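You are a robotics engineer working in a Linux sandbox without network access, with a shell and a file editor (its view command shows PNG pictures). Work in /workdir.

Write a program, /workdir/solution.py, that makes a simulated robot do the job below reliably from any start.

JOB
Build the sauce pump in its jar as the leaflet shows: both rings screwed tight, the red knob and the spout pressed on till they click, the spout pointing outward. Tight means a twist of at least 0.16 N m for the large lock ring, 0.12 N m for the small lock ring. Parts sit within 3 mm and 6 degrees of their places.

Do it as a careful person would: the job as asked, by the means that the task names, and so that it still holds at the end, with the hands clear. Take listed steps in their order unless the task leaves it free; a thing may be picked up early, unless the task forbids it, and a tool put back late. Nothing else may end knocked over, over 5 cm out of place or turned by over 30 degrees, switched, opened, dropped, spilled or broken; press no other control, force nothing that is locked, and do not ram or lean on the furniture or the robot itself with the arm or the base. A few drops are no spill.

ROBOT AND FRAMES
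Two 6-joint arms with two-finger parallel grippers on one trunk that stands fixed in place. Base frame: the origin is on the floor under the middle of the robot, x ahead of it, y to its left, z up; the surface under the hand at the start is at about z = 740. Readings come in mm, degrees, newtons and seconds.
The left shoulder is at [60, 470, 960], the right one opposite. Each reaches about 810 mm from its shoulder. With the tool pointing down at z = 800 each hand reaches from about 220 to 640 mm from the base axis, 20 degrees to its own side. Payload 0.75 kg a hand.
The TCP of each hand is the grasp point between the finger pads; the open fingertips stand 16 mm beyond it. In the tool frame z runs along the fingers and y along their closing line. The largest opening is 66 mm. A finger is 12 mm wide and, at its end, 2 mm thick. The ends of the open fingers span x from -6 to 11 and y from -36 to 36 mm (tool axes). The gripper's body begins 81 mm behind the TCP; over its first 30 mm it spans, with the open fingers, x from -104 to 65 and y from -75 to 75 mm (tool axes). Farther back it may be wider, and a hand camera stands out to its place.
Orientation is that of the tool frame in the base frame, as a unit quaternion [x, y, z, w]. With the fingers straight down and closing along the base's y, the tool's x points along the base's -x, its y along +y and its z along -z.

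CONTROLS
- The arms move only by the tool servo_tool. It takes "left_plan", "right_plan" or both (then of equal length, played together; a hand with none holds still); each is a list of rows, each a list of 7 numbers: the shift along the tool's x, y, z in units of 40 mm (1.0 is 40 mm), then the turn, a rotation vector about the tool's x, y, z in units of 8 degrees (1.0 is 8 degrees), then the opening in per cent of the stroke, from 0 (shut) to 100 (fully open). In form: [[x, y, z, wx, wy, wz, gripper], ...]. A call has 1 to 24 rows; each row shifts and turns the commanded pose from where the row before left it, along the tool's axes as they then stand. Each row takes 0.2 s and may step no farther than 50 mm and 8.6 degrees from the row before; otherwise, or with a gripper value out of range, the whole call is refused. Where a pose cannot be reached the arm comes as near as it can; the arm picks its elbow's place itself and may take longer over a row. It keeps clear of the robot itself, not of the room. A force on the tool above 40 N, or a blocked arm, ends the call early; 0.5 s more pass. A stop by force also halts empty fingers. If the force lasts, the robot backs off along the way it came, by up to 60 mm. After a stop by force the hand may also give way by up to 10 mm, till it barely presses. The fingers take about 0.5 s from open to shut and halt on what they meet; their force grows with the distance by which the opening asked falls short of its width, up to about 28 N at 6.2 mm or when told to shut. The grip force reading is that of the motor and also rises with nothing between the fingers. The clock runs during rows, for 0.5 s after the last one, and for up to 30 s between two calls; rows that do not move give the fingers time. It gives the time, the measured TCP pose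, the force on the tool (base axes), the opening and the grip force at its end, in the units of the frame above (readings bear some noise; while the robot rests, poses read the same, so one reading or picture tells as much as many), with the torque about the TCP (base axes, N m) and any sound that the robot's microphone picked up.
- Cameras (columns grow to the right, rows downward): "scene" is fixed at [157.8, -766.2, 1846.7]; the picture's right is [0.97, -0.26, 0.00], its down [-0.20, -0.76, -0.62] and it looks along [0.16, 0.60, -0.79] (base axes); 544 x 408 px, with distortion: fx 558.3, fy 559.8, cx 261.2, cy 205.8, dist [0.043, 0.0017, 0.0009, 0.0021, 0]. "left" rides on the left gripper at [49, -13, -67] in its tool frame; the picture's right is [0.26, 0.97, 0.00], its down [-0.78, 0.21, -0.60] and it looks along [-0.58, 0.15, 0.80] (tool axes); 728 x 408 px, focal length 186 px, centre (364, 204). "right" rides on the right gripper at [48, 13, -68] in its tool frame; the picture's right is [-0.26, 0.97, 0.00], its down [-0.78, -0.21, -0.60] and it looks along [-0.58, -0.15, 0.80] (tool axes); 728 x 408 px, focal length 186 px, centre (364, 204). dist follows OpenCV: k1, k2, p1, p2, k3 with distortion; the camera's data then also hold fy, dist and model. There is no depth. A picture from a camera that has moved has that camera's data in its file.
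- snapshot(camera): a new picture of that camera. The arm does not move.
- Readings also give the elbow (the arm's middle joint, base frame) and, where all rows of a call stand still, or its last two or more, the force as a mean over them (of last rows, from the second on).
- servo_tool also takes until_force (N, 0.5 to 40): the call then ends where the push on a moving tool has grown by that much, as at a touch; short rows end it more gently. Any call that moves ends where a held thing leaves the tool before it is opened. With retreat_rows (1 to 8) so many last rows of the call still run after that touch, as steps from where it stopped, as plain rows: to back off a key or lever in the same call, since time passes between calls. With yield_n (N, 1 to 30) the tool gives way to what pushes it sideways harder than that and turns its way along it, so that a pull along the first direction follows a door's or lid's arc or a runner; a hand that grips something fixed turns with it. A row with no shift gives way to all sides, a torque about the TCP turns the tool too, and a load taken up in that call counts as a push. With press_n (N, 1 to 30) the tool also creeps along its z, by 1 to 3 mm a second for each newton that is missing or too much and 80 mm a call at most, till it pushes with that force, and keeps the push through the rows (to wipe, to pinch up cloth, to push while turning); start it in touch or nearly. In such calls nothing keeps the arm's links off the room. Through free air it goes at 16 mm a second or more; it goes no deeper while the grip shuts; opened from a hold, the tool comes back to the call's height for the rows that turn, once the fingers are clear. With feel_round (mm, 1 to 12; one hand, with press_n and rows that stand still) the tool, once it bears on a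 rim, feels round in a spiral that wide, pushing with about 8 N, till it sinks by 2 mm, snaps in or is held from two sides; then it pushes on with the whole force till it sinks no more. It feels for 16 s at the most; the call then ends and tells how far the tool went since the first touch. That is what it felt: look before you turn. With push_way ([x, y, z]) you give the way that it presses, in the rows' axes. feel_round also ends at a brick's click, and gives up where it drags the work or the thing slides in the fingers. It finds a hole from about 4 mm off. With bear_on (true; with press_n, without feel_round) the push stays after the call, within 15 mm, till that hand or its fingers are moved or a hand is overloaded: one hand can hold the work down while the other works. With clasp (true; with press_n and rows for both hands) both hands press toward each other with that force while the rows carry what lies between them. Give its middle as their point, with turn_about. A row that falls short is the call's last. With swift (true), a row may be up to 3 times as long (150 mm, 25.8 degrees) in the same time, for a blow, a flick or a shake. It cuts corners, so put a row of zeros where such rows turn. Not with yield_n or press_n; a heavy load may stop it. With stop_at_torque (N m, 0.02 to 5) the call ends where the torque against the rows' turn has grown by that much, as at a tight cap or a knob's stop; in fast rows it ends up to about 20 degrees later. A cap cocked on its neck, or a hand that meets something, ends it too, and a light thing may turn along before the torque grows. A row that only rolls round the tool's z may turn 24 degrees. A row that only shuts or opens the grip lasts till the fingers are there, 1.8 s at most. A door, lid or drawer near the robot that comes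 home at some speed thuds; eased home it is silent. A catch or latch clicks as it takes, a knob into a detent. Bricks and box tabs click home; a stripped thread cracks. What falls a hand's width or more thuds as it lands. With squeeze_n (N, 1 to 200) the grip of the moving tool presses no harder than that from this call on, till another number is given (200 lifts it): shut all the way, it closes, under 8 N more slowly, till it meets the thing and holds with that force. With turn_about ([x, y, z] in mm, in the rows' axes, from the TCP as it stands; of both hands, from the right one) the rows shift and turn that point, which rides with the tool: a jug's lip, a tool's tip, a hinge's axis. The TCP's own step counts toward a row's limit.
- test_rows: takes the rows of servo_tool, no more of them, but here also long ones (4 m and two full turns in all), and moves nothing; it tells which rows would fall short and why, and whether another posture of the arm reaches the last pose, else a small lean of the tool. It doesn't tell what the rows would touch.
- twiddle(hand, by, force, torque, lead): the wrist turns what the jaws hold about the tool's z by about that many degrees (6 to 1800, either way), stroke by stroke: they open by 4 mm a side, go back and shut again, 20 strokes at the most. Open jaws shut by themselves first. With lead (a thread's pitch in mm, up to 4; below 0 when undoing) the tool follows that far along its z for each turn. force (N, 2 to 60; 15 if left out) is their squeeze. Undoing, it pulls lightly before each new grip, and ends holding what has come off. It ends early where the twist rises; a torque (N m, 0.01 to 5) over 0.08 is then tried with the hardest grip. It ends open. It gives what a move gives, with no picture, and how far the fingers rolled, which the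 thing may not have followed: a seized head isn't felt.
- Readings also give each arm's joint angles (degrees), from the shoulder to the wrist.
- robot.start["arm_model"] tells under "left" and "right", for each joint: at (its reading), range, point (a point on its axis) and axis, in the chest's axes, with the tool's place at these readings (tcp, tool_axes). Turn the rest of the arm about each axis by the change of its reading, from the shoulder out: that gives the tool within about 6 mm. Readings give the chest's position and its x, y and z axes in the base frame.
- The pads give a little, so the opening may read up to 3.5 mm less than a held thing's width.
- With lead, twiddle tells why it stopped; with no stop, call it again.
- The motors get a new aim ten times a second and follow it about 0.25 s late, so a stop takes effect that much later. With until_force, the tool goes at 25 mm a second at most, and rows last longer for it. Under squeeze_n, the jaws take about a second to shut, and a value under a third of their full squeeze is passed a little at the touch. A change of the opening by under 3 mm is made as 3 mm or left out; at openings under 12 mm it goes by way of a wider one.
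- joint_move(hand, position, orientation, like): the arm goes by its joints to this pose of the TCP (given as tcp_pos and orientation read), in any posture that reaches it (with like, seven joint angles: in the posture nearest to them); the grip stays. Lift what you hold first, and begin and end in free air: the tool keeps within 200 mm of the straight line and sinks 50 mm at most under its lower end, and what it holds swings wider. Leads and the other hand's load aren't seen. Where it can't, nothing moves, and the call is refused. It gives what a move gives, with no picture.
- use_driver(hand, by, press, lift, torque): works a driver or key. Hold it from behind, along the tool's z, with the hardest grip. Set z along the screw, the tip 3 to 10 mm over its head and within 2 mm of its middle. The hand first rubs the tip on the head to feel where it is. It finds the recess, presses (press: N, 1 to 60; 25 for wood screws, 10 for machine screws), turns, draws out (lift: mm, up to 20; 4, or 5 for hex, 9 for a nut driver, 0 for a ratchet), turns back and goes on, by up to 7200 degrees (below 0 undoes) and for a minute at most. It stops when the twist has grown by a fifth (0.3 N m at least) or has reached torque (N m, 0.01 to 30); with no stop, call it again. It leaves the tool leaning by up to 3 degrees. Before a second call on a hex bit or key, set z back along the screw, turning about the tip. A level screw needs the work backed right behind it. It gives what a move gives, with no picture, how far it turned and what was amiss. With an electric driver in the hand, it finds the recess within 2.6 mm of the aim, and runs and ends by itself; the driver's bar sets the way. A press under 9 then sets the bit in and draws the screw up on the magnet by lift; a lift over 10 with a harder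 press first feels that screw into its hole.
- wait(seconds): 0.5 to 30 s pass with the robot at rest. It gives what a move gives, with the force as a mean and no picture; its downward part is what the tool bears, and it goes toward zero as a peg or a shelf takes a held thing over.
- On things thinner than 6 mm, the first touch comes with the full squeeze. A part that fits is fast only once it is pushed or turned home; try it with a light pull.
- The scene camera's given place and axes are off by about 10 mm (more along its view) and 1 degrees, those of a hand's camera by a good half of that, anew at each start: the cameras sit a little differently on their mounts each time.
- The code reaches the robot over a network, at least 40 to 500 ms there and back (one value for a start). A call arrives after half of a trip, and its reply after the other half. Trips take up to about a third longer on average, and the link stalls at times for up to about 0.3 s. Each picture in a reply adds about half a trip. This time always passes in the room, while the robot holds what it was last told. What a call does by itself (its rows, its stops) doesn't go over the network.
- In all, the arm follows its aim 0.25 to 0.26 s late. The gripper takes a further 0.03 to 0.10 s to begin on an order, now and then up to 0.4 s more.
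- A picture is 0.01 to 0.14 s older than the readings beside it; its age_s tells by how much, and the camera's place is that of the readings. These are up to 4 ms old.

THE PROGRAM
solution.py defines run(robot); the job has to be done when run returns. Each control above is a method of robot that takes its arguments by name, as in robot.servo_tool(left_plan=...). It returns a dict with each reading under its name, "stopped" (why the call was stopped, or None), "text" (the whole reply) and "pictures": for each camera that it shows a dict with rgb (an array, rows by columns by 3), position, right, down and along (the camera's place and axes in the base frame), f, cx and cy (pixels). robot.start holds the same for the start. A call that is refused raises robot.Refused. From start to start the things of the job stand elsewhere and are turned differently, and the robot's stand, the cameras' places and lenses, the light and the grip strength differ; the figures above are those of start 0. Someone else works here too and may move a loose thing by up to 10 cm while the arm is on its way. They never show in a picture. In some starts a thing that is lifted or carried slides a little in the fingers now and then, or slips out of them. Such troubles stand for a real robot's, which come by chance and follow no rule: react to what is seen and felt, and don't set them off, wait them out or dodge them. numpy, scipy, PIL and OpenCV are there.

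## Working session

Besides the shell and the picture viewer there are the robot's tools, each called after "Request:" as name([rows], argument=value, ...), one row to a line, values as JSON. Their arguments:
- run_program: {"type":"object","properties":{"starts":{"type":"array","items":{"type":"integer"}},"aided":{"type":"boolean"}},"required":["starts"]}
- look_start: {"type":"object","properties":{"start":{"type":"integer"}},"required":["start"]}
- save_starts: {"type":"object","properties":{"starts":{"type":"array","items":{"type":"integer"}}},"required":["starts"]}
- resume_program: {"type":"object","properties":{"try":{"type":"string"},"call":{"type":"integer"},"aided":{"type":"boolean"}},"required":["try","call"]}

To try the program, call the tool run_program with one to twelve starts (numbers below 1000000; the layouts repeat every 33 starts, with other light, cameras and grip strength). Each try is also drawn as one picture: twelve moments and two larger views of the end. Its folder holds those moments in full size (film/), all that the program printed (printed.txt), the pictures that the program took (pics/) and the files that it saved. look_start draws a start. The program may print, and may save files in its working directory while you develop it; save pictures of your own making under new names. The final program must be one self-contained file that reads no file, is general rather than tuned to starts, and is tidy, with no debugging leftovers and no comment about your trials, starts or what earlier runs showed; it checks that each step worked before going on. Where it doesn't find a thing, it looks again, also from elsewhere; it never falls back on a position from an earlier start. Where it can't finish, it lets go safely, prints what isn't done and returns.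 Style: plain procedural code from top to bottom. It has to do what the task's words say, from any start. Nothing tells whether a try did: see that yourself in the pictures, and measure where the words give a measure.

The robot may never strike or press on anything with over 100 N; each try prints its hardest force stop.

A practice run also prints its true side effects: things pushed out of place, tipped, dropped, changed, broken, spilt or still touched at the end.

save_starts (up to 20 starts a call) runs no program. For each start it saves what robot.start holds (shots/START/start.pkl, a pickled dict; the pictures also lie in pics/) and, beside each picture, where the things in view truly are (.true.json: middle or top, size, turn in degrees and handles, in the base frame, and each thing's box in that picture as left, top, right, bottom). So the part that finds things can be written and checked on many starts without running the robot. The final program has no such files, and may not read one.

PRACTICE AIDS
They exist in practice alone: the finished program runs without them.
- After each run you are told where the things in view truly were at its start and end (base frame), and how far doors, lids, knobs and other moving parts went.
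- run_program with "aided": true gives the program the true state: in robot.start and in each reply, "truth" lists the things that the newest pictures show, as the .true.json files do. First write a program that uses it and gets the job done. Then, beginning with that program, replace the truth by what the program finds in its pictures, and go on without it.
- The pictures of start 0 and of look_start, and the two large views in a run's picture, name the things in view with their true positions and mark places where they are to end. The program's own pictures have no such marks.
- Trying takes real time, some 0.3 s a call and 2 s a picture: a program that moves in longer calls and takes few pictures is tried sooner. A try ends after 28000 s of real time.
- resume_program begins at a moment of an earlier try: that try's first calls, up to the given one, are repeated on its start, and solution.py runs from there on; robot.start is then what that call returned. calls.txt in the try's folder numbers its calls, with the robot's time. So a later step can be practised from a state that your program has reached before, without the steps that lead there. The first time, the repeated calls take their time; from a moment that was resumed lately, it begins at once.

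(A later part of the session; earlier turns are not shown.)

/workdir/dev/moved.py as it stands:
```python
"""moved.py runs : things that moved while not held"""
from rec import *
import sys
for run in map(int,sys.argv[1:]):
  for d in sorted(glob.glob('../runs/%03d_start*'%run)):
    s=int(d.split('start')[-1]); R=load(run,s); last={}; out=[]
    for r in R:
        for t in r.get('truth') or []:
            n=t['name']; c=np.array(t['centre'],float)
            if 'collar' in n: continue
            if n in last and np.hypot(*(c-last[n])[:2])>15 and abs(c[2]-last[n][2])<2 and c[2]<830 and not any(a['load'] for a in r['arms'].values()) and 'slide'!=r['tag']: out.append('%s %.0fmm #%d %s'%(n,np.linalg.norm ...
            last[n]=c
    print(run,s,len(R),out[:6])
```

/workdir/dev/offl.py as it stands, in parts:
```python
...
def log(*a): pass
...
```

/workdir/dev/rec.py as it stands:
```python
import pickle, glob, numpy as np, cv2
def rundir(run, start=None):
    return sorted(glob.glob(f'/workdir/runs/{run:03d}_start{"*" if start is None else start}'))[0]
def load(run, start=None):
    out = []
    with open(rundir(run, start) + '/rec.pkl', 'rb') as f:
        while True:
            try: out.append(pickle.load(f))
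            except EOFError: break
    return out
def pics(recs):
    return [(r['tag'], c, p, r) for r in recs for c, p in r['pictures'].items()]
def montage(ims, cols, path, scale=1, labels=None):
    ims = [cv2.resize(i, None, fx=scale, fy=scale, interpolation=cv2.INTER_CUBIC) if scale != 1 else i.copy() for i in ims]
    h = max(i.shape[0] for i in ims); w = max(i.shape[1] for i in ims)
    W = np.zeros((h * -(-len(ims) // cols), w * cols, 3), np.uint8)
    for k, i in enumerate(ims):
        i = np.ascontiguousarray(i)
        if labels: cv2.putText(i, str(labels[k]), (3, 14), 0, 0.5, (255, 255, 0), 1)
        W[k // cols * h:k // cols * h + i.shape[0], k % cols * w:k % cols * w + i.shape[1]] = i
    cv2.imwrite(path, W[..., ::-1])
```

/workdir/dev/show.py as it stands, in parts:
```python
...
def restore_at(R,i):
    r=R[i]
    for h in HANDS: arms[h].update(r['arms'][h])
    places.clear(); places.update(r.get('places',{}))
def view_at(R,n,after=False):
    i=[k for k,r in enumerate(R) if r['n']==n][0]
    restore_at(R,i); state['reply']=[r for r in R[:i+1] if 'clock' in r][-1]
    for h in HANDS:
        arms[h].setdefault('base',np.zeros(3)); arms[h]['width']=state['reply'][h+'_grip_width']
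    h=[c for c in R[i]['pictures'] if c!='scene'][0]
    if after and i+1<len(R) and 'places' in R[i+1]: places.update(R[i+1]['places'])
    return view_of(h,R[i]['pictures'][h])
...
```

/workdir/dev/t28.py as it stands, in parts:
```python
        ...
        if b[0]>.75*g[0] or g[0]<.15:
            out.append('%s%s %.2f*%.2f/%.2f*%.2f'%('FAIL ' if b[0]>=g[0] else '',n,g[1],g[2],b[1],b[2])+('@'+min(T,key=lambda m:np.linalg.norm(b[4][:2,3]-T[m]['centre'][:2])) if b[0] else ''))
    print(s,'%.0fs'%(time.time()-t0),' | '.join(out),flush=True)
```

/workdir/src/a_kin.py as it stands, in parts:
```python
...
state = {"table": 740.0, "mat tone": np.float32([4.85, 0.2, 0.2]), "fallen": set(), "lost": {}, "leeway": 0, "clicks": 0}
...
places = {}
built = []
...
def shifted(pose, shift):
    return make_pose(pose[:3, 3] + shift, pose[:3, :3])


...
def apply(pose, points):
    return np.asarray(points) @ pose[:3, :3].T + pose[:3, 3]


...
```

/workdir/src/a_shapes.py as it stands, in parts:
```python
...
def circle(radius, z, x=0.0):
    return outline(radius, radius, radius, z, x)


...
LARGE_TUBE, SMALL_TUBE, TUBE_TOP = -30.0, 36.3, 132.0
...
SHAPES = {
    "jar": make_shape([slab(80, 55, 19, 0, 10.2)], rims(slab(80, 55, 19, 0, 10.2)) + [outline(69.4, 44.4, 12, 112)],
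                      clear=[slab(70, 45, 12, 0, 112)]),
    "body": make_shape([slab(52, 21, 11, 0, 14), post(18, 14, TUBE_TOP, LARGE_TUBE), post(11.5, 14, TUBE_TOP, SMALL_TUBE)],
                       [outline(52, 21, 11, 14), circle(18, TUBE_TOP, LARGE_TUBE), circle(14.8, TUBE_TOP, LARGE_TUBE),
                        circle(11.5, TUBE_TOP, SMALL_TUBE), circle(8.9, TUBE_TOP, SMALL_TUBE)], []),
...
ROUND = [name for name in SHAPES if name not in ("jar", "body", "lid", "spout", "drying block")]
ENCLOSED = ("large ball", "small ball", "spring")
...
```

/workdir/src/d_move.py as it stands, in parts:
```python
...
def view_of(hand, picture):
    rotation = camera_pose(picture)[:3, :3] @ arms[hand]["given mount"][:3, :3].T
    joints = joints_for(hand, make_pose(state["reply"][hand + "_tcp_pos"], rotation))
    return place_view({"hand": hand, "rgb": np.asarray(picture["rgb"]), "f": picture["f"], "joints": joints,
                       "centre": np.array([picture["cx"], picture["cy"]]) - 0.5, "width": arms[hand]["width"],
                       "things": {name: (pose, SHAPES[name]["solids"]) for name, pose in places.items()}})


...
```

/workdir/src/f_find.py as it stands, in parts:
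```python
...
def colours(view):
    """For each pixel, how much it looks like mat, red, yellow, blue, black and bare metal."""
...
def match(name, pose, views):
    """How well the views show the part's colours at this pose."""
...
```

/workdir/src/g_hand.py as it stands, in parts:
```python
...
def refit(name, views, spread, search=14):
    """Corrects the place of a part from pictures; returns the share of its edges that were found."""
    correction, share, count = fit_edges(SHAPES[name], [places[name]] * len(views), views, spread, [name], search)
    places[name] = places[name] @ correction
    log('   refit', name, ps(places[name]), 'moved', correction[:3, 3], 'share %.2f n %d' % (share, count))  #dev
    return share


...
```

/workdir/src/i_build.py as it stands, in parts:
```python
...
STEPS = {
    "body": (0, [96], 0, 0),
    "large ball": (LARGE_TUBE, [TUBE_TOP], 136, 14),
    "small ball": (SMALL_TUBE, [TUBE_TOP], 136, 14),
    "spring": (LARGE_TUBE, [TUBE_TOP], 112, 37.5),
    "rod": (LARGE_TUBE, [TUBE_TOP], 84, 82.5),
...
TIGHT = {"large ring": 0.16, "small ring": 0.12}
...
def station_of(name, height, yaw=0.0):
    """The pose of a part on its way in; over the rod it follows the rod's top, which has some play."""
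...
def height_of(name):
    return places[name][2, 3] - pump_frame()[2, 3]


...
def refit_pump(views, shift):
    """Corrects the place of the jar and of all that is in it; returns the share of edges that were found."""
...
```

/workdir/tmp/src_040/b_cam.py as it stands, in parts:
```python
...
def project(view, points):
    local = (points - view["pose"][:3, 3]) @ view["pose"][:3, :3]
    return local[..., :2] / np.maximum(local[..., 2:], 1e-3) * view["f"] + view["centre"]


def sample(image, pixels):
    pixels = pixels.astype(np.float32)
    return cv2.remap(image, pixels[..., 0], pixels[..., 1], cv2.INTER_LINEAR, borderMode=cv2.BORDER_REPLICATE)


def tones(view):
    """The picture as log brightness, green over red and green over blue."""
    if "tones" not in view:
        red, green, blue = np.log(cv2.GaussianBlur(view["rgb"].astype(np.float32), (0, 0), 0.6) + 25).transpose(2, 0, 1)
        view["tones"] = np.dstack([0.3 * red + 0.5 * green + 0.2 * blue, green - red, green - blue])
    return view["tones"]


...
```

```bash
cd /workdir; for s in 99 100 104 106; do echo == $s; grep TRIAL runs/041_start$s/log.txt | cut -c13- | sort -s -k2,2 | cut -c1-110; done; grep -h PEEK runs/041_start99/log.txt
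```

```text
== 99
TRIAL circle3 [0.  0.2 0. ] | 4.8 5/1 | 0.3 0/0 | 0/0 jar [326.0, 63.0, 796.0] -179.0
TRIAL circle3 [ 0.7 -1.2 -0.5] | 6.2 6/1 | 0.9 1/1 | 0/0 jar [326.0, 63.0, 796.0] -179.0
TRIAL circle3 [ 0.2 -0.4  0.7] | 4.6 4/2 | 1.4 0/0 | 0/0 jar [327.0, 63.0, 796.0] -179.0
TRIAL circle3 [-1.2 -0.   0.9] | 1.7 2/1 | 0.3 1/1 | 0/0 jar [327.0, 64.0, 796.0] -179.0
TRIAL circle5 [-0.5 -0.3 -0.6] | 5.3 5/1 | 0.1 0/0 | 0/0 jar [326.0, 63.0, 796.0] -179.0
TRIAL circle5 [-0.8 -1.1 -0.6] | 6.4 6/0 | 0.1 0/0 | 0/0 jar [327.0, 63.0, 796.0] -179.0
TRIAL circle5 [0.2 0.6 0.4] | 6.1 6/0 | 0.4 0/0 | 0/0 jar [327.0, 63.0, 796.0] -179.0
TRIAL circle5 [-0.6 -0.3  0.5] | 2.3 2/1 | 0.6 0/0 | 0/0 jar [326.0, 64.0, 796.0] -179.0
TRIAL feel [1.2 0.3 0.2] | 1.4 1/0 | 0.1 0/0 | 0/0 jar [326.0, 63.0, 796.0] -179.0
TRIAL feel [ 0.5 -0.1  0.9] | 5.8 6/0 | 0.5 1/1 | 0/0 jar [326.0, 63.0, 796.0] -179.0
TRIAL feel [ 1.2 -0.4 -0.6] | 6.5 6/1 | 4.1 4/2 | 3/4 jar [327.0, 63.0, 796.0] -179.0
TRIAL feel [-0.9  0.7  0.4] | 2.5 3/1 | 0.2 1/1 | 0/0 jar [327.0, 63.0, 796.0] -179.0
TRIAL loose [ 0.3  1.1 -0.6] | 6.0 6/1 | 6.0 0/0 | 0/0 jar [326.0, 63.0, 796.0] -179.0
TRIAL loose [0.3 0.4 0. ] | 6.0 6/1 | 6.0 0/0 | 0/0 jar [326.0, 63.0, 796.0] -179.0
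TRIAL loose [ 0.3 -0.6  1. ] | 0.8 1/0 | 0.8 0/0 | 0/0 jar [327.0, 63.0, 796.0] -179.0
TRIAL loose [-0.6  0.3 -0.3] | 6.1 6/0 | 6.1 3/4 | 3/4 jar [327.0, 63.0, 796.0] -179.0
TRIAL soft [-0.4  1.1 -0.3] | 5.9 6/0 | 6.2 6/1 | 6/1 jar [326.0, 63.0, 796.0] -179.0
TRIAL soft [-1.1 -1.  -0.5] | 6.8 7/1 | 6.3 6/0 | 3/4 jar [327.0, 63.0, 796.0] -179.0
TRIAL soft [ 0.7  0.7 -0.2] | 6.3 6/0 | 4.0 3/2 | 3/2 jar [327.0, 63.0, 796.0] -179.0
TRIAL soft [-0.6  0.1 -0.2] | 6.5 6/1 | 6.9 6/1 | 6/0 jar [326.0, 64.0, 796.0] -180.0
TRIAL tilt [-0.6  0.1 -0.1] | 5.7 6/1 | 1.6 2/1 | 0/0 jar [326.0, 63.0, 796.0] -179.0
TRIAL tilt [-0.2  0.3  0.2] | 5.9 6/1 | 2.8 3/3 | 3/3 jar [326.0, 63.0, 796.0] -179.0
TRIAL tilt [0.5 0.2 0.6] | 3.8 4/2 | 1.2 2/2 | 0/0 jar [327.0, 63.0, 796.0] -179.0
TRIAL tilt [ 0.5 -0.7 -1. ] | 6.8 6/1 | 5.9 6/0 | 6/0 jar [327.0, 63.0, 796.0] -179.0
== 100
TRIAL circle3 [ 0.9  0.3 -0.5] | 4.8 5/1 | -0.6 0/0 | 0/0 jar [359.0, 98.0, 796.0] -8.0
TRIAL circle3 [ 0.7 -0.   1.2] | 4.7 4/3 | 0.3 1/1 | 0/0 jar [359.0, 98.0, 796.0] -8.0
TRIAL circle3 [-1.1  0.1  0.1] | 3.3 4/3 | 1.6 2/2 | 0/0 jar [359.0, 98.0, 796.0] -8.0
TRIAL circle3 [ 0.2 -0.8  0.5] | 5.6 6/0 | -0.0 0/0 | 0/0 jar [359.0, 99.0, 796.0] -8.0
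TRIAL circle5 [0.3 0.2 0.2] | 2.4 3/3 | -0.4 1/1 | 0/0 jar [359.0, 98.0, 796.0] -8.0
TRIAL circle5 [ 0.3 -1.1 -0.5] | 2.7 3/1 | 0.1 0/0 | 0/0 jar [359.0, 98.0, 796.0] -8.0
TRIAL circle5 [0.2 0.2 0.2] | 6.1 6/3 | 4.6 5/2 | 0/0 jar [359.0, 99.0, 796.0] -8.0
TRIAL circle5 [-0.5 -0.3  0.5] | 1.3 2/1 | 0.4 0/0 | 0/0 jar [359.0, 99.0, 796.0] -8.0
TRIAL feel [-1.2  1.2  0.2] | 5.7 6/0 | -0.5 1/1 | 0/0 jar [359.0, 98.0, 796.0] -8.0
TRIAL feel [ 1.2 -0.3 -0.4] | 2.4 2/0 | -0.4 0/0 | 0/0 jar [359.0, 98.0, 796.0] -8.0
TRIAL feel [-0.7  1.2 -0.4] | 3.8 3/3 | -0.8 0/1 | 0/0 jar [359.0, 98.0, 796.0] -8.0
TRIAL feel [-1.1 -0.5 -0.9] | 5.9 6/0 | 1.7 2/1 | 0/0 jar [359.0, 99.0, 796.0] -8.0
TRIAL loose [-0.8  1.3 -0.5] | 5.2 6/0 | 5.2 3/4 | 3/4 jar [359.0, 98.0, 796.0] -8.0
TRIAL loose [-0.2 -0.3 -0.9] | 1.3 2/2 | 1.3 0/0 | 0/0 jar [359.0, 98.0, 796.0] -8.0
TRIAL loose [-0.3 -1.   1.1] | 6.0 6/0 | 6.0 3/4 | 3/4 jar [359.0, 98.0, 796.0] -8.0
TRIAL loose [-1.1 -0.2 -0.7] | 2.0 2/1 | 2.0 0/0 | 0/0 jar [359.0, 99.0, 796.0] -8.0
TRIAL soft [0.1 1.3 0. ] | 5.8 6/0 | 3.5 4/2 | 3/4 jar [359.0, 98.0, 796.0] -8.0
TRIAL soft [ 0.4 -1.3  0.8] | 5.8 6/1 | 5.7 6/0 | 3/4 jar [359.0, 98.0, 796.0] -8.0
TRIAL soft [-0.9  0.2  0.2] | 2.3 3/1 | -0.2 0/0 | 0/0 jar [359.0, 99.0, 796.0] -8.0
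TRIAL soft [ 0.7 -0.4  0.4] | 3.7 3/2 | 3.7 3/2 | 3/3 jar [359.0, 99.0, 796.0] -8.0
TRIAL tilt [0.8 1.1 0.5] | 4.8 6/1 | -1.0 0/0 | 0/0 jar [359.0, 98.0, 796.0] -8.0
TRIAL tilt [0.9 0.8 0.5] | 4.9 5/1 | 4.3 5/1 | 3/4 jar [359.0, 98.0, 796.0] -8.0
TRIAL tilt [0.  1.  0.4] | 1.5 2/1 | -0.3 0/0 | 0/0 jar [359.0, 98.0, 796.0] -8.0
TRIAL tilt [ 0.6  0.  -0.1] | 4.4 4/2 | -0.2 0/0 | 0/0 jar [359.0, 99.0, 796.0] -8.0
== 104
TRIAL circle3 [ 0.9  0.5 -0.7] | 3.2 4/1 | 0.5 1/1 | 0/0 jar [315.0, -19.0, 796.0] -91.0
TRIAL circle3 [0.8 0.2 0.1] | 4.3 3/2 | 0.5 1/1 | 0/0 jar [315.0, -16.0, 796.0] -91.0
TRIAL circle3 [ 0.1  0.9 -0.9] | 5.9 6/1 | -0.1 0/0 | 0/0 jar [315.0, -13.0, 796.0] -90.0
TRIAL circle3 [-0.2  0.9  0.4] | 3.1 4/2 | -0.2 0/0 | 0/0 jar [316.0, -13.0, 796.0] -90.0
TRIAL circle5 [ 0.7  0.8 -0.7] | 6.3 6/2 | 0.6 2/1 | 0/0 jar [314.0, -17.0, 796.0] -92.0
TRIAL circle5 [ 1.   0.7 -0.3] | 4.2 5/1 | -0.7 0/0 | 0/0 jar [315.0, -13.0, 796.0] -90.0
TRIAL circle5 [-0.1 -1.  -0. ] | 5.8 6/0 | 5.8 6/0 | 0/0 jar [316.0, -13.0, 796.0] -90.0
TRIAL circle5 [-0.3  0.8  0.9] | 3.5 4/2 | 1.5 2/2 | 0/0 jar [316.0, -11.0, 796.0] -88.0
TRIAL feel [-1.  -0.3  0.6] | 5.8 6/0 | -0.5 0/0 | 0/0 jar [314.0, -19.0, 796.0] -91.0
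TRIAL feel [-0.6  0.5 -1.1] | 5.5 5/1 | -0.6 0/0 | 0/0 jar [314.0, -15.0, 796.0] -91.0
TRIAL feel [-1.2 -0.6 -0.2] | 4.8 5/1 | 1.1 1/1 | 0/0 jar [316.0, -13.0, 796.0] -89.0
TRIAL feel [-1.1  0.5  1.2] | 6.3 6/0 | 0.1 0/0 | 0/0 jar [316.0, -13.0, 796.0] -90.0
TRIAL loose [ 0.8 -1.1  0.1] | 6.7 6/0 | 6.7 3/4 | 3/4 jar [315.0, -18.0, 796.0] -91.0
TRIAL loose [-0.1  0.6  0.8] | 5.5 6/0 | 5.5 0/0 | 0/0 jar [314.0, -15.0, 796.0] -91.0
TRIAL loose [-0.4 -0.3  0.3] | 5.3 6/0 | 5.3 0/0 | 0/0 jar [316.0, -13.0, 796.0] -89.0
TRIAL loose [ 0.6  1.  -0.6] | 5.8 6/1 | 5.8 0/0 | 0/0 jar [316.0, -13.0, 796.0] -90.0
TRIAL soft [-0.  -0.3 -0.6] | 3.6 3/1 | 1.7 2/1 | 0/0 jar [314.0, -17.0, 796.0] -92.0
TRIAL soft [-0.5  0.5 -0.1] | 5.9 6/0 | 5.3 5/1 | 3/4 jar [315.0, -13.0, 796.0] -90.0
TRIAL soft [0.6 0.7 1.2] | 5.9 6/0 | 4.3 4/2 | 3/3 jar [316.0, -13.0, 796.0] -90.0
TRIAL soft [1.2 0.7 0.5] | 5.5 5/1 | 4.1 3/3 | 3/3 jar [316.0, -11.0, 796.0] -88.0
TRIAL tilt [ 0.6 -0.2  0.3] | 1.1 1/0 | -0.7 0/0 | 0/0 jar [315.0, -18.0, 796.0] -91.0
TRIAL tilt [ 1.2  0.  -0.7] | 0.6 1/0 | -0.4 0/0 | 0/0 jar [314.0, -15.0, 796.0] -91.0
TRIAL tilt [-0.5  1.  -0.1] | 6.1 6/0 | 4.4 4/3 | 3/2 jar [316.0, -13.0, 796.0] -89.0
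TRIAL tilt [-0.6 -0.3 -0.5] | 3.5 4/1 | 2.3 2/0 | 0/0 jar [316.0, -13.0, 796.0] -90.0
== 106
TRIAL circle3 [ 1.3 -1.2 -0.9] | 1.8 1/0 | 0.1 0/0 | 0/0 jar [340.0, 0.0, 796.0] 67.0
TRIAL circle3 [ 0.   0.5 -1.1] | 2.7 2/0 | 0.8 0/0 | 0/0 jar [341.0, 3.0, 796.0] 67.0
TRIAL circle3 [ 1.  -0.7  1. ] | 6.9 7/3 | 5.5 6/2 | 6/0 jar [343.0, 6.0, 796.0] 68.0
TRIAL circle3 [ 1.3 -1.   1.1] | 6.7 7/3 | 2.9 4/3 | 3/4 jar [343.0, 7.0, 796.0] 69.0
TRIAL circle5 [ 1.2 -0.9 -0.5] | 5.6 6/1 | 0.4 1/1 | 0/0 jar [340.0, 3.0, 796.0] 67.0
TRIAL circle5 [-0.3  1.2 -0.7] | 4.5 5/1 | 0.1 1/0 | 0/0 jar [343.0, 6.0, 796.0] 68.0
TRIAL circle5 [-1.2 -0.3 -0.1] | 3.5 4/3 | 0.7 1/1 | 0/0 jar [342.0, 7.0, 796.0] 69.0
TRIAL circle5 [-1. -0.  1.] | 4.2 5/3 | 0.8 2/2 | 0/0 jar [342.0, 9.0, 796.0] 70.0
TRIAL feel [-0.1  1.2 -0.9] | 1.9 2/1 | 0.0 0/0 | 0/0 jar [341.0, 0.0, 796.0] 66.0
TRIAL feel [-0.6 -0.2 -1. ] | 6.2 6/0 | -0.6 0/0 | 0/0 jar [341.0, 3.0, 796.0] 67.0
TRIAL feel [-0.6  0.1  0.4] | 6.4 6/0 | -0.3 0/0 | 0/0 jar [343.0, 6.0, 796.0] 68.0
TRIAL feel [-0.3  0.2 -0.2] | 3.9 4/3 | -1.4 0/0 | 0/0 jar [343.0, 7.0, 796.0] 69.0
TRIAL loose [-1.2  0.4 -1. ] | 7.4 7/2 | 7.4 0/0 | 0/0 jar [341.0, 0.0, 796.0] 67.0
TRIAL loose [-0.2  1.  -0.9] | 4.6 5/1 | 4.6 3/3 | 3/3 jar [341.0, 3.0, 796.0] 67.0
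TRIAL loose [-1.   0.5  0.7] | 6.3 6/0 | 6.3 3/4 | 3/4 jar [343.0, 6.0, 796.0] 68.0
TRIAL loose [-0.3  0.1  1.1] | 6.4 6/0 | 6.4 3/4 | 3/4 jar [343.0, 7.0, 796.0] 69.0
TRIAL soft [-1.2  0.6 -0.2] | 2.7 3/1 | 0.3 0/0 | 0/0 jar [341.0, 3.0, 796.0] 67.0
TRIAL soft [-0.5  1.3  0.9] | 6.6 6/0 | 6.0 6/1 | 3/4 jar [343.0, 6.0, 796.0] 68.0
TRIAL soft [ 0.4 -0.6  0.9] | 6.0 6/0 | 5.7 6/0 | 3/4 jar [343.0, 7.0, 796.0] 69.0
TRIAL soft [0.8 1.3 0.5] | 5.9 6/0 | 5.6 6/0 | 0/0 jar [342.0, 9.0, 796.0] 70.0
TRIAL tilt [-0.5 -0.8 -0.4] | 5.9 5/0 | 5.6 6/1 | 3/4 jar [341.0, 0.0, 796.0] 67.0
TRIAL tilt [-1.1 -1.3  0.5] | 6.6 6/0 | 6.1 6/0 | 3/3 jar [341.0, 3.0, 796.0] 67.0
TRIAL tilt [ 0.7 -0.9  0.9] | 6.6 7/1 | 0.1 0/0 | 0/0 jar [343.0, 6.0, 796.0] 68.0
TRIAL tilt [ 0.4 -0.7  0.7] | 6.1 6/1 | -0.5 0/0 | 0/0 jar [343.0, 7.0, 796.0] 69.0
 160.6 #76 PEEK large ball 100
 169.0 #83 PEEK large ball 125
 172.4 #86 PEEK small ball 100
 175.6 #89 PEEK small ball 125
 253.0 #133 PEEK large ball 100
 257.6 #137 PEEK large ball 125
 262.4 #141 PEEK small ball 100
 266.9 #145 PEEK small ball 125
 317.5 #177 PEEK large ball 100
 320.9 #180 PEEK large ball 125
```

```bash
cd /workdir/dev; cat show.py | head -40; cat > peek.py <<'EOF'
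from show import *
rows=[]
for s in (99,100,104,106):
    R=load(41,s); row=[]
    for i,r in enumerate(R):
        if r['tag'].startswith('peek') and r['call'][0]=='snapshot' and len(row)<10:
            h=r['call'][1]['camera']
            if R[i-1]['tag']!=r['tag'] : continue
            restore_at(R,i); v=view_of(h,r['pictures'][h]); name=r['tag'][5:]
            top=station_of(name,TUBE_TOP)[:3,3]
            if np.linalg.norm((v['pose'][:3,3]-top)[:2])>6: continue
            g=np.linspace(-24,24,150); P=top+np.dstack([*np.meshgrid(g,g),0*np.ones((150,150))])
            im=sample(v['rgb'],project(v,P)); row.append((255*(im/255.)**.6).astype(np.uint8))
    rows.append(np.hstack(row+[np.zeros((150,150,3),np.uint8)]*(10-len(row))))
cv2.imwrite('/workdir/tmp/o.png',np.vstack(rows)[...,::-1])
EOF
python3 peek.py
```

```text
"""show.py run start n1 n2 ... [-r raw] [-z zoom radius px] : pictures with the model as it stood after them"""
from offl import *
def restore_at(R,i):
    r=R[i]
    for h in HANDS: arms[h].update(r['arms'][h])
    places.clear(); places.update(r.get('places',{}))
def view_at(R,n,after=False):
    i=[k for k,r in enumerate(R) if r['n']==n][0]
    restore_at(R,i); state['reply']=[r for r in R[:i+1] if 'clock' in r][-1]
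    for h in HANDS:
        arms[h].setdefault('base',np.zeros(3)); arms[h]['width']=state['reply'][h+'_grip_width']
    h=[c for c in R[i]['pictures'] if c!='scene'][0]
    if after and i+1<len(R) and 'places' in R[i+1]: places.update(R[i+1]['places'])
    return view_of(h,R[i]['pictures'][h])
def overlay(v,raw=False,k=2,box=(170,0,570,330),names=None):
    x0,y0,x1,y1=box; im=cv2.resize(v['rgb'][y0:y1,x0:x1],None,fx=k,fy=k,interpolation=cv2.INTER_CUBIC); im=(255*(im/255.)**.7).astype(np.uint8)
    if not raw:
        for nm in names or places:
            P=places[nm]
            if np.linalg.norm(P[:3,3]-v['pose'][:3,3])>330: continue
            e=visible_edges(SHAPES[nm],P,v,[nm])
            for p in (project(v,apply(P,e[:,:3]))-[x0,y0]+.5)*k-.5: cv2.circle(im,(int(p[0]*16),int(p[1]*16)),14,(255,0,255),-1,cv2.LINE_AA,4)
    return im
if __name__=='__main__':
    a=sys.argv[1:]; R=load(int(a[0]),int(a[1])); ns=[int(x) for x in a[2:] if x.isdigit()]
    box=(0,0,728,408) if '-f' in a else (240,100,520,330) if '-z' in a else (170,40,590,408); k=1 if '-f' in a else 2.5 if '-z' in a else 1.7
    ims=[overlay(view_at(R,n,True),'-r' in a,k,box) for n in ns]
    montage(ims,min(len(ims),2),'/workdir/tmp/o.png',labels=ns)Traceback (most recent call last):
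  File "/workdir/dev/peek.py", line 9, in <module>
    restore_at(R,i); v=view_of(h,r['pictures'][h]); name=r['tag'][5:]
                       ~~~~~~~^^^^^^^^^^^^^^^^^^^^
  File "/workdir/src/d_move.py", line 168, in view_of
    joints = joints_for(hand, make_pose(state["reply"][hand + "_tcp_pos"], rotation))
                                        ~~~~~^^^^^^^^^
KeyError: 'reply'
```

```bash
cd /workdir/dev; sed -i "s/restore_at(R,i); v=view_of(h,r\['pictures'\]\[h\]);/v=view_at(R,r['n']); built[:]=r['built'];/" peek.py; python3 peek.py && echo ok
```

```text
ok
```

View /workdir/tmp/o.png

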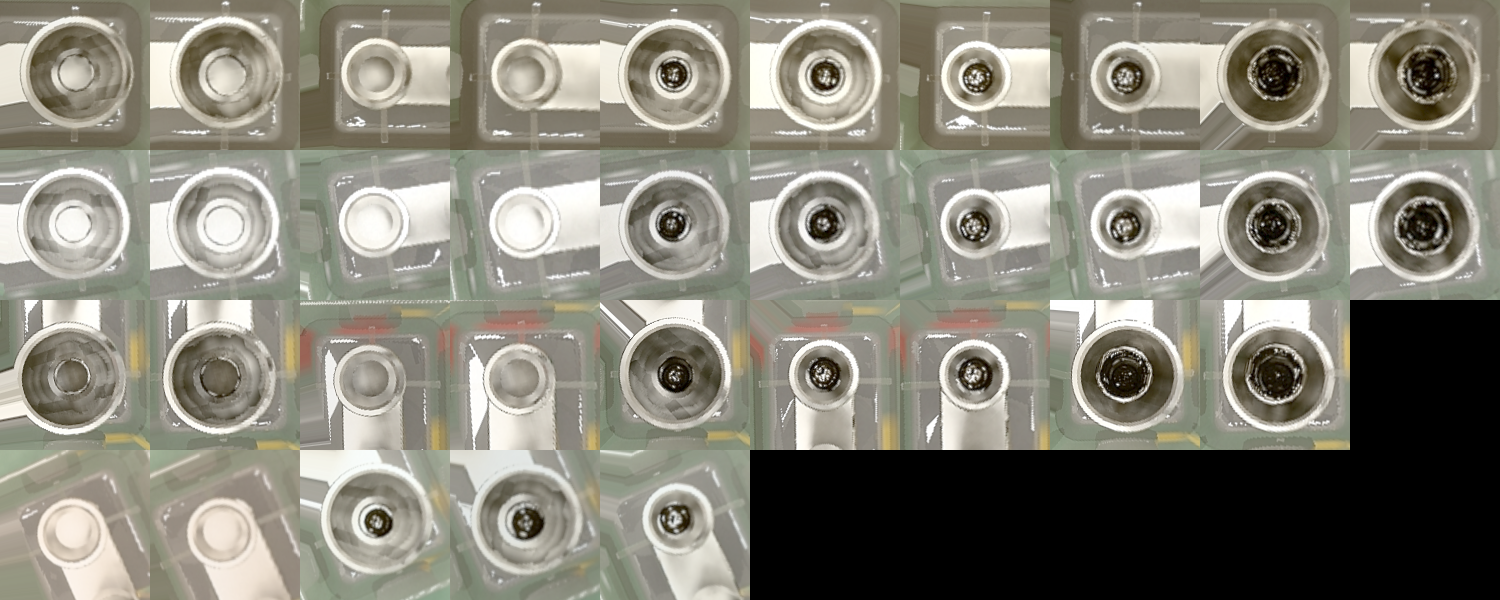

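```bash
cd /workdir/dev; cat > peek2.py <<'EOF'
from show import *
for s in (99,100,104,106):
    R=load(41,s)
    for i,r in enumerate(R):
        if r['tag'].startswith('peek') and r['call'][0]=='snapshot':
            v=view_at(R,r['n']); built[:]=r['built']; name=r['tag'][5:]
            top=station_of(name,TUBE_TOP)[:3,3]
            off=np.linalg.norm((v['pose'][:3,3]-top)[:2])
            if off>6: continue
            refit_pump([v],2)
            def b(n,pts): return sample(tones(v),project(v,apply(station_of(n,0),pts))[None])[0,:,0]
            L=name=='large ball'
            rim=np.median(b(name,circle(16.4 if L else 10.2,132)))
            rad,z=(9.5,25) if L else (7,92)
            ball=b(name,np.vstack([circle(k*rad,z) for k in (.3,.55,.8)]))
            sp=b(name,np.vstack([circle(12,z) for z in (50,65,80)]))
            print(s,r['n'],name,built[-1],'off %.1f'%off,'rim %.2f mat %.2f'%(rim,state['mat tone'][0]),'ball',(np.percentile(ball,[25,50])-rim),'spring',np.percentile(sp,[25,50])-rim if L else '')
EOF
python3 peek2.py; python3 - <<'EOF'
import pickle
from rec import *
for r in load(41,99):
    for t in r.get('truth') or []:
        if t['name']=='large valve ball' and t['centre'][2]>760 and t['centre'][2]<800: print(t); raise SystemExit
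EOF
```

```text
99 76 large ball body off 0.5 rim 5.18 mat 4.85 ball [0.02 0.12] spring [-0.54 -0.36]
99 83 large ball body off 1.1 rim 5.34 mat 4.85 ball [-0.03  0.02] spring [-0.43 -0.24]
99 86 small ball body off 0.6 rim 5.36 mat 4.85 ball [-0.32 -0.15] spring 
99 89 small ball body off 1.2 rim 5.41 mat 4.85 ball [-0.46 -0.25] spring 
99 133 large ball small ball off 0.5 rim 5.43 mat 4.85 ball [-1.85 -1.7 ] spring [-0.3  -0.12]
99 137 large ball small ball off 0.9 rim 5.59 mat 4.85 ball [-1.89 -1.78] spring [-0.24 -0.12]
99 141 small ball small ball off 1.2 rim 5.62 mat 4.85 ball [-1.66 -1.2 ] spring 
99 145 small ball small ball off 1.3 rim 5.50 mat 4.85 ball [-1.55 -1.07] spring 
99 177 large ball spring off 0.8 rim 5.31 mat 4.85 ball [-2.   -1.87] spring [-1.78 -1.15]
99 180 large ball spring off 0.8 rim 5.26 mat 4.85 ball [-1.95 -1.86] spring [-1.49 -0.98]
100 157 large ball body off 0.6 rim 5.61 mat 4.85 ball [-0.01 -0.  ] spring [-0.35 -0.16]
100 160 large ball body off 1.0 rim 5.60 mat 4.85 ball [-0.01 -0.  ] spring [-0.14 -0.06]
100 163 small ball body off 1.1 rim 5.63 mat 4.85 ball [-0.03 -0.01] spring 
100 166 small ball body off 0.3 rim 5.62 mat 4.85 ball [-0.    0.01] spring 
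100 209 large ball small ball off 0.9 rim 5.40 mat 4.85 ball [-1.86 -1.67] spring [-0.58 -0.31]
100 213 large ball small ball off 1.3 rim 5.55 mat 4.85 ball [-2.05 -1.84] spring [-0.52 -0.26]
100 217 small ball small ball off 0.4 rim 5.61 mat 4.85 ball [-1.77 -1.26] spring 
100 220 small ball small ball off 1.0 rim 5.62 mat 4.85 ball [-1.77 -1.21] spring 
100 247 large ball spring off 0.2 rim 5.51 mat 4.85 ball [-2.19 -2.09] spring [-1.54 -1.02]
100 251 large ball spring off 0.4 rim 5.51 mat 4.85 ball [-2.17 -2.09] spring [-1.74 -1.17]
104 138 large ball body off 0.7 rim 5.45 mat 4.85 ball [-1.07 -0.99] spring [-0.88 -0.75]
104 141 large ball body off 0.6 rim 5.43 mat 4.85 ball [-1.16 -1.06] spring [-0.92 -0.77]
104 144 small ball body off 0.6 rim 5.39 mat 4.85 ball [-0.56 -0.45] spring 
104 147 small ball body off 0.5 rim 5.41 mat 4.85 ball [-0.53 -0.41] spring 
104 188 large ball small ball off 0.6 rim 5.34 mat 4.85 ball [-1.93 -1.7 ] spring [-1.09 -0.91]
104 191 small ball small ball off 0.5 rim 5.58 mat 4.85 ball [-1.96 -1.61] spring 
104 194 small ball small ball off 0.7 rim 5.57 mat 4.85 ball [-1.91 -1.33] spring 
104 227 large ball spring off 0.2 rim 5.46 mat 4.85 ball [-2.07 -2.02] spring [-1.96 -1.47]
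104 234 large ball spring off 0.7 rim 5.48 mat 4.85 ball [-2.09 -2.07] spring [-1.67 -1.14]
106 140 small ball body off 0.9 rim 5.53 mat 4.85 ball [0.   0.01] spring 
106 143 small ball body off 0.3 rim 5.49 mat 4.85 ball [-0.    0.01] spring 
106 189 large ball small ball off 0.8 rim 5.51 mat 4.85 ball [-1.73 -1.41] spring [-0.47 -0.26]
106 196 large ball small ball off 0.1 rim 5.39 mat 4.85 ball [-1.71 -1.29] spring [-0.5  -0.14]
106 203 small ball small ball off 0.2 rim 5.53 mat 4.85 ball [-1.56 -1.16] spring 
{'name': 'large valve ball', 'centre': [490.0, -48.0, 769.0], 'size': [19.0, 19.0, 19.0], 'yaw': -145.0, 'tilt': 1, 'foot_top_z': [759.0, 779.0]}
```

```bash
cd /workdir/dev; cat > absent.py <<'EOF'
from show import *
import collections
def tone(R):
    v=view_at(R,[r['n'] for r in R if r['call'][0]=='snapshot'][3]); colours(v)
out=collections.defaultdict(list); order=list(STEPS)
for s in (99,100,104,106):
    R=load(38,s); L=open(f'/workdir/runs/038_start{s}/log.txt').read().split('\n'); tone(R)
    idx={r['n']:i for i,r in enumerate(R)}
    for l in L:
        if ' SEAT ' not in l: continue
        n=int(l.split('#')[1].split()[0]); name=' '.join(l.split('SEAT ')[1].split()[:-3])
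        ns=[r['n'] for r in R[:idx[n]+1] if r['call'][0]=='snapshot'][-2:]
        for test in (name,order[min(order.index(name)+1,12)]):
            if test in ENCLOSED: continue
            V=[view_at(R,k) for k in ns]; built[:]=R[idx[n]]['built']
            if test!=name:
                built.append(name); places[test]=station_of(test,STEPS[test][3]+6*(test in ('spout',*TIGHT)))
            refit_pump(V,2)
            sh=refit(test,V,[2,2,3,.02,.02,.03] if test=='body' else [0.7,0.7,4,0.015,0.015,0 if test in ROUND else .01 if test=='lid' else .06])
            out[test,test==name].append('%.2f/%.2f/%+.1f'%(sh,match(test,places[test],V),height_of(test)-STEPS[test][3]))
for k in sorted(out,key=lambda k:(order.index(k[0]),k[1])): print(k,*out[k])
print()
rng=np.random.default_rng(0); out=collections.defaultdict(list)
for s in (99,100,104,106):
    R=load(38,s); tone(R); seen=collections.Counter()
    for i,r in enumerate(R):
        if r['tag'].startswith('put ') and r['call'][0]=='snapshot':
            seen[r['tag']]+=1
            if seen[r['tag']]>(2 if r['tag']=='put body' else 1): continue
            for d in (0,20,50):
                v=view_at(R,r['n']); built[:]=r['built']; a=rng.uniform(0,7)
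                for n in ['jar',*built]: places[n]=shifted(places[n],[d*np.cos(a),d*np.sin(a),0]); v['things'][n]=places[n],SHAPES[n]['solids']
                sh=refit_pump([v],3); out[r['tag'],seen[r['tag']],d].append('%.2f/%.2f'%(sh,match('jar',places['jar'],[v])))
for k in list(out)[::3]: print(k[:2],' | '.join(' '.join(out[(*k[:2],d)]) for d in (0,20,50)))
EOF
python3 absent.py; python3 moved.py 38; python3 moved.py 41
```

```text
('body', True) 0.54/0.36/-1.1 0.56/0.01/-1.6 0.43/0.78/-0.5 0.55/0.37/-0.9
('rod', True) 0.66/0.44/+1.5 0.56/0.47/+2.1 0.44/0.40/+1.8 0.33/0.30/+0.9
('lid', False) 0.34/0.14/-10.6 0.26/0.00/-13.2 0.25/0.00/-5.8 0.23/0.00/-8.4
('lid', True) 0.40/0.63/+3.7 0.46/0.73/+3.5 0.43/0.70/+2.7 0.37/0.85/+6.2
('bush', False) 0.11/0.00/-3.0 0.20/0.00/-4.1 0.11/0.00/-4.5 0.21/0.00/-2.3
('bush', True) 0.43/0.88/+3.3 0.45/0.89/+0.7 0.41/0.87/+3.0 0.42/0.82/+3.8
('large ring', False) 0.09/0.00/+9.6 0.12/0.00/+10.3 0.15/0.00/+10.7 0.09/0.01/+9.6
('large ring', True) 0.42/0.15/+6.8 0.47/0.09/+2.7 0.42/0.18/+8.0 0.56/0.21/+2.6 0.47/0.26/+8.0 0.46/0.18/+2.2 0.38/0.37/+6.3 0.52/0.15/+3.1
('small ring', False) 0.09/0.00/+6.1 0.16/0.19/+11.2 0.06/0.00/+1.5 0.16/0.21/+12.1 0.09/0.00/+6.3 0.14/0.00/+6.9 0.20/0.00/+6.1 0.09/0.16/+1.9
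('small ring', True) 0.51/0.74/+6.4 0.52/0.48/+0.4 0.42/0.84/+6.8 0.58/0.56/+0.2 0.52/0.65/+6.8 0.48/0.68/+0.3 0.47/0.69/+6.2 0.47/0.59/+0.8
('first collar', False) 0.27/0.00/-6.4 0.19/0.00/-2.8 0.26/0.00/-4.6 0.19/0.00/-1.8 0.19/0.00/-3.6 0.14/0.00/+3.1 0.25/0.05/-6.3 0.19/0.00/-4.7
('first collar', True) 0.48/0.50/+0.1 0.45/0.46/-0.8 0.57/0.59/+0.7 0.40/0.45/+1.3
('second collar', False) 0.33/0.51/-6.6 0.00/0.38/+0.6 0.54/0.59/-8.2 0.46/0.44/-8.2
('second collar', True) 0.42/0.45/+1.6 0.46/0.44/+2.9 0.64/0.45/+0.0 0.29/0.46/+1.0
('spout', False) 0.17/0.00/-0.9 0.11/0.02/+5.7 0.28/0.03/+3.6 0.13/0.00/-0.3
('spout', True) 0.52/0.29/-0.3 0.51/0.01/-2.4 0.60/0.22/-2.6 0.39/0.12/-4.5
('knob', False) 0.10/0.00/-4.1 0.09/0.00/+11.5 0.06/0.00/+6.8 0.06/0.00/-5.5
('knob', True) 0.69/0.95/+0.5 0.69/0.95/+0.5 0.49/0.95/+1.9 0.49/0.95/+1.9 0.60/1.00/+2.2 0.60/1.00/+2.2 0.43/0.95/+0.0 0.43/0.95/+0.0

('put body', 1) 0.65/0.36 0.59/0.02 0.46/0.40 0.55/0.39 | 0.31/0.04 0.43/0.00 0.21/0.22 0.20/0.16 | 0.21/0.06 0.37/0.06 0.08/0.39 0.14/0.00
('put body', 2) 0.43/0.34 0.58/0.02 0.40/0.33 0.58/0.36 | 0.31/0.07 0.31/0.04 0.06/0.02 0.44/0.22 | 0.26/0.19 0.13/0.01 0.08/0.01 0.10/0.01
('put large ball', 1) 0.47/0.69 0.47/0.03 0.53/0.17 0.38/0.11 | 0.14/0.07 0.10/0.11 0.14/0.14 0.09/0.08 | 0.08/0.02 0.09/0.14 0.07/0.37 0.12/0.26
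('put small ball', 1) 0.50/0.56 0.48/0.22 0.55/0.00 0.53/0.09 | 0.15/0.04 0.26/0.03 0.10/0.14 0.17/0.13 | 0.11/0.07 0.08/0.03 0.18/0.13 0.15/0.04
('put spring', 1) 0.55/0.27 0.50/0.02 0.58/0.49 0.57/0.00 | 0.23/0.15 0.19/0.05 0.05/0.59 0.15/0.20 | 0.17/0.23 0.19/0.14 0.02/0.31 0.09/0.16
('put rod', 1) 0.60/0.30 0.61/0.01 0.50/0.35 0.59/0.19 | 0.33/0.15 0.25/0.23 0.24/0.24 0.12/0.01 | 0.18/0.26 0.12/0.00 0.18/0.28 0.13/0.00
('put lid', 1) 0.73/0.07 0.49/0.12 0.58/0.59 0.61/0.28 | 0.00/0.11 0.23/0.22 0.15/0.01 0.12/0.16 | 0.00/0.08 0.00/0.26 0.16/0.23 0.02/0.01
('put bush', 1) 0.39/0.03 0.34/0.01 0.32/0.70 0.23/0.56 | 0.22/0.18 0.20/0.29 0.18/0.36 0.17/0.33 | 0.07/0.01 0.09/0.18 0.06/0.24 0.08/0.28
('put large ring', 1) 0.36/0.36 0.31/0.31 0.38/0.01 0.24/0.08 | 0.10/0.36 0.20/0.39 0.13/0.07 0.05/0.13 | 0.05/0.24 0.13/0.01 0.18/0.37 0.06/0.38
('put small ring', 1) 0.34/0.48 0.38/0.67 0.32/0.25 0.36/0.01 | 0.14/0.53 0.16/0.47 0.15/0.21 0.12/0.01 | 0.12/0.41 0.11/0.37 0.06/0.30 0.09/0.37
('put first collar', 1) 0.40/0.42 0.44/0.37 0.46/0.21 0.35/0.07 | 0.08/0.31 0.19/0.33 0.09/0.32 0.13/0.01 | 0.06/0.34 0.14/0.18 0.05/0.06 0.03/0.27
('put second collar', 1) 0.41/0.53 0.37/0.61 0.45/0.72 0.41/0.22 | 0.18/0.47 0.16/0.02 0.16/0.01 0.12/0.15 | 0.10/0.32 0.13/0.26 0.13/0.19 0.15/0.22
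('put spout', 1) 0.53/0.87 0.49/0.71 0.56/0.47 0.42/0.81 | 0.23/0.48 0.24/0.17 0.28/0.33 0.13/0.33 | 0.17/0.34 0.11/0.04 0.05/0.15 0.21/0.29
('put knob', 1) 0.44/0.44 0.42/0.38 0.50/0.78 0.46/0.00 | 0.08/0.20 0.17/0.02 0.26/0.42 0.11/0.00 | 0.06/0.33 0.13/0.56 0.24/0.53 0.03/0.00
38 100 588 ['large lock ring 73mm #305 pick large ring']
38 103 532 []
38 104 578 []
38 106 580 []
38 107 482 []
38 99 517 []
41 100 620 []
41 104 621 []
41 106 616 []
41 99 585 []
```

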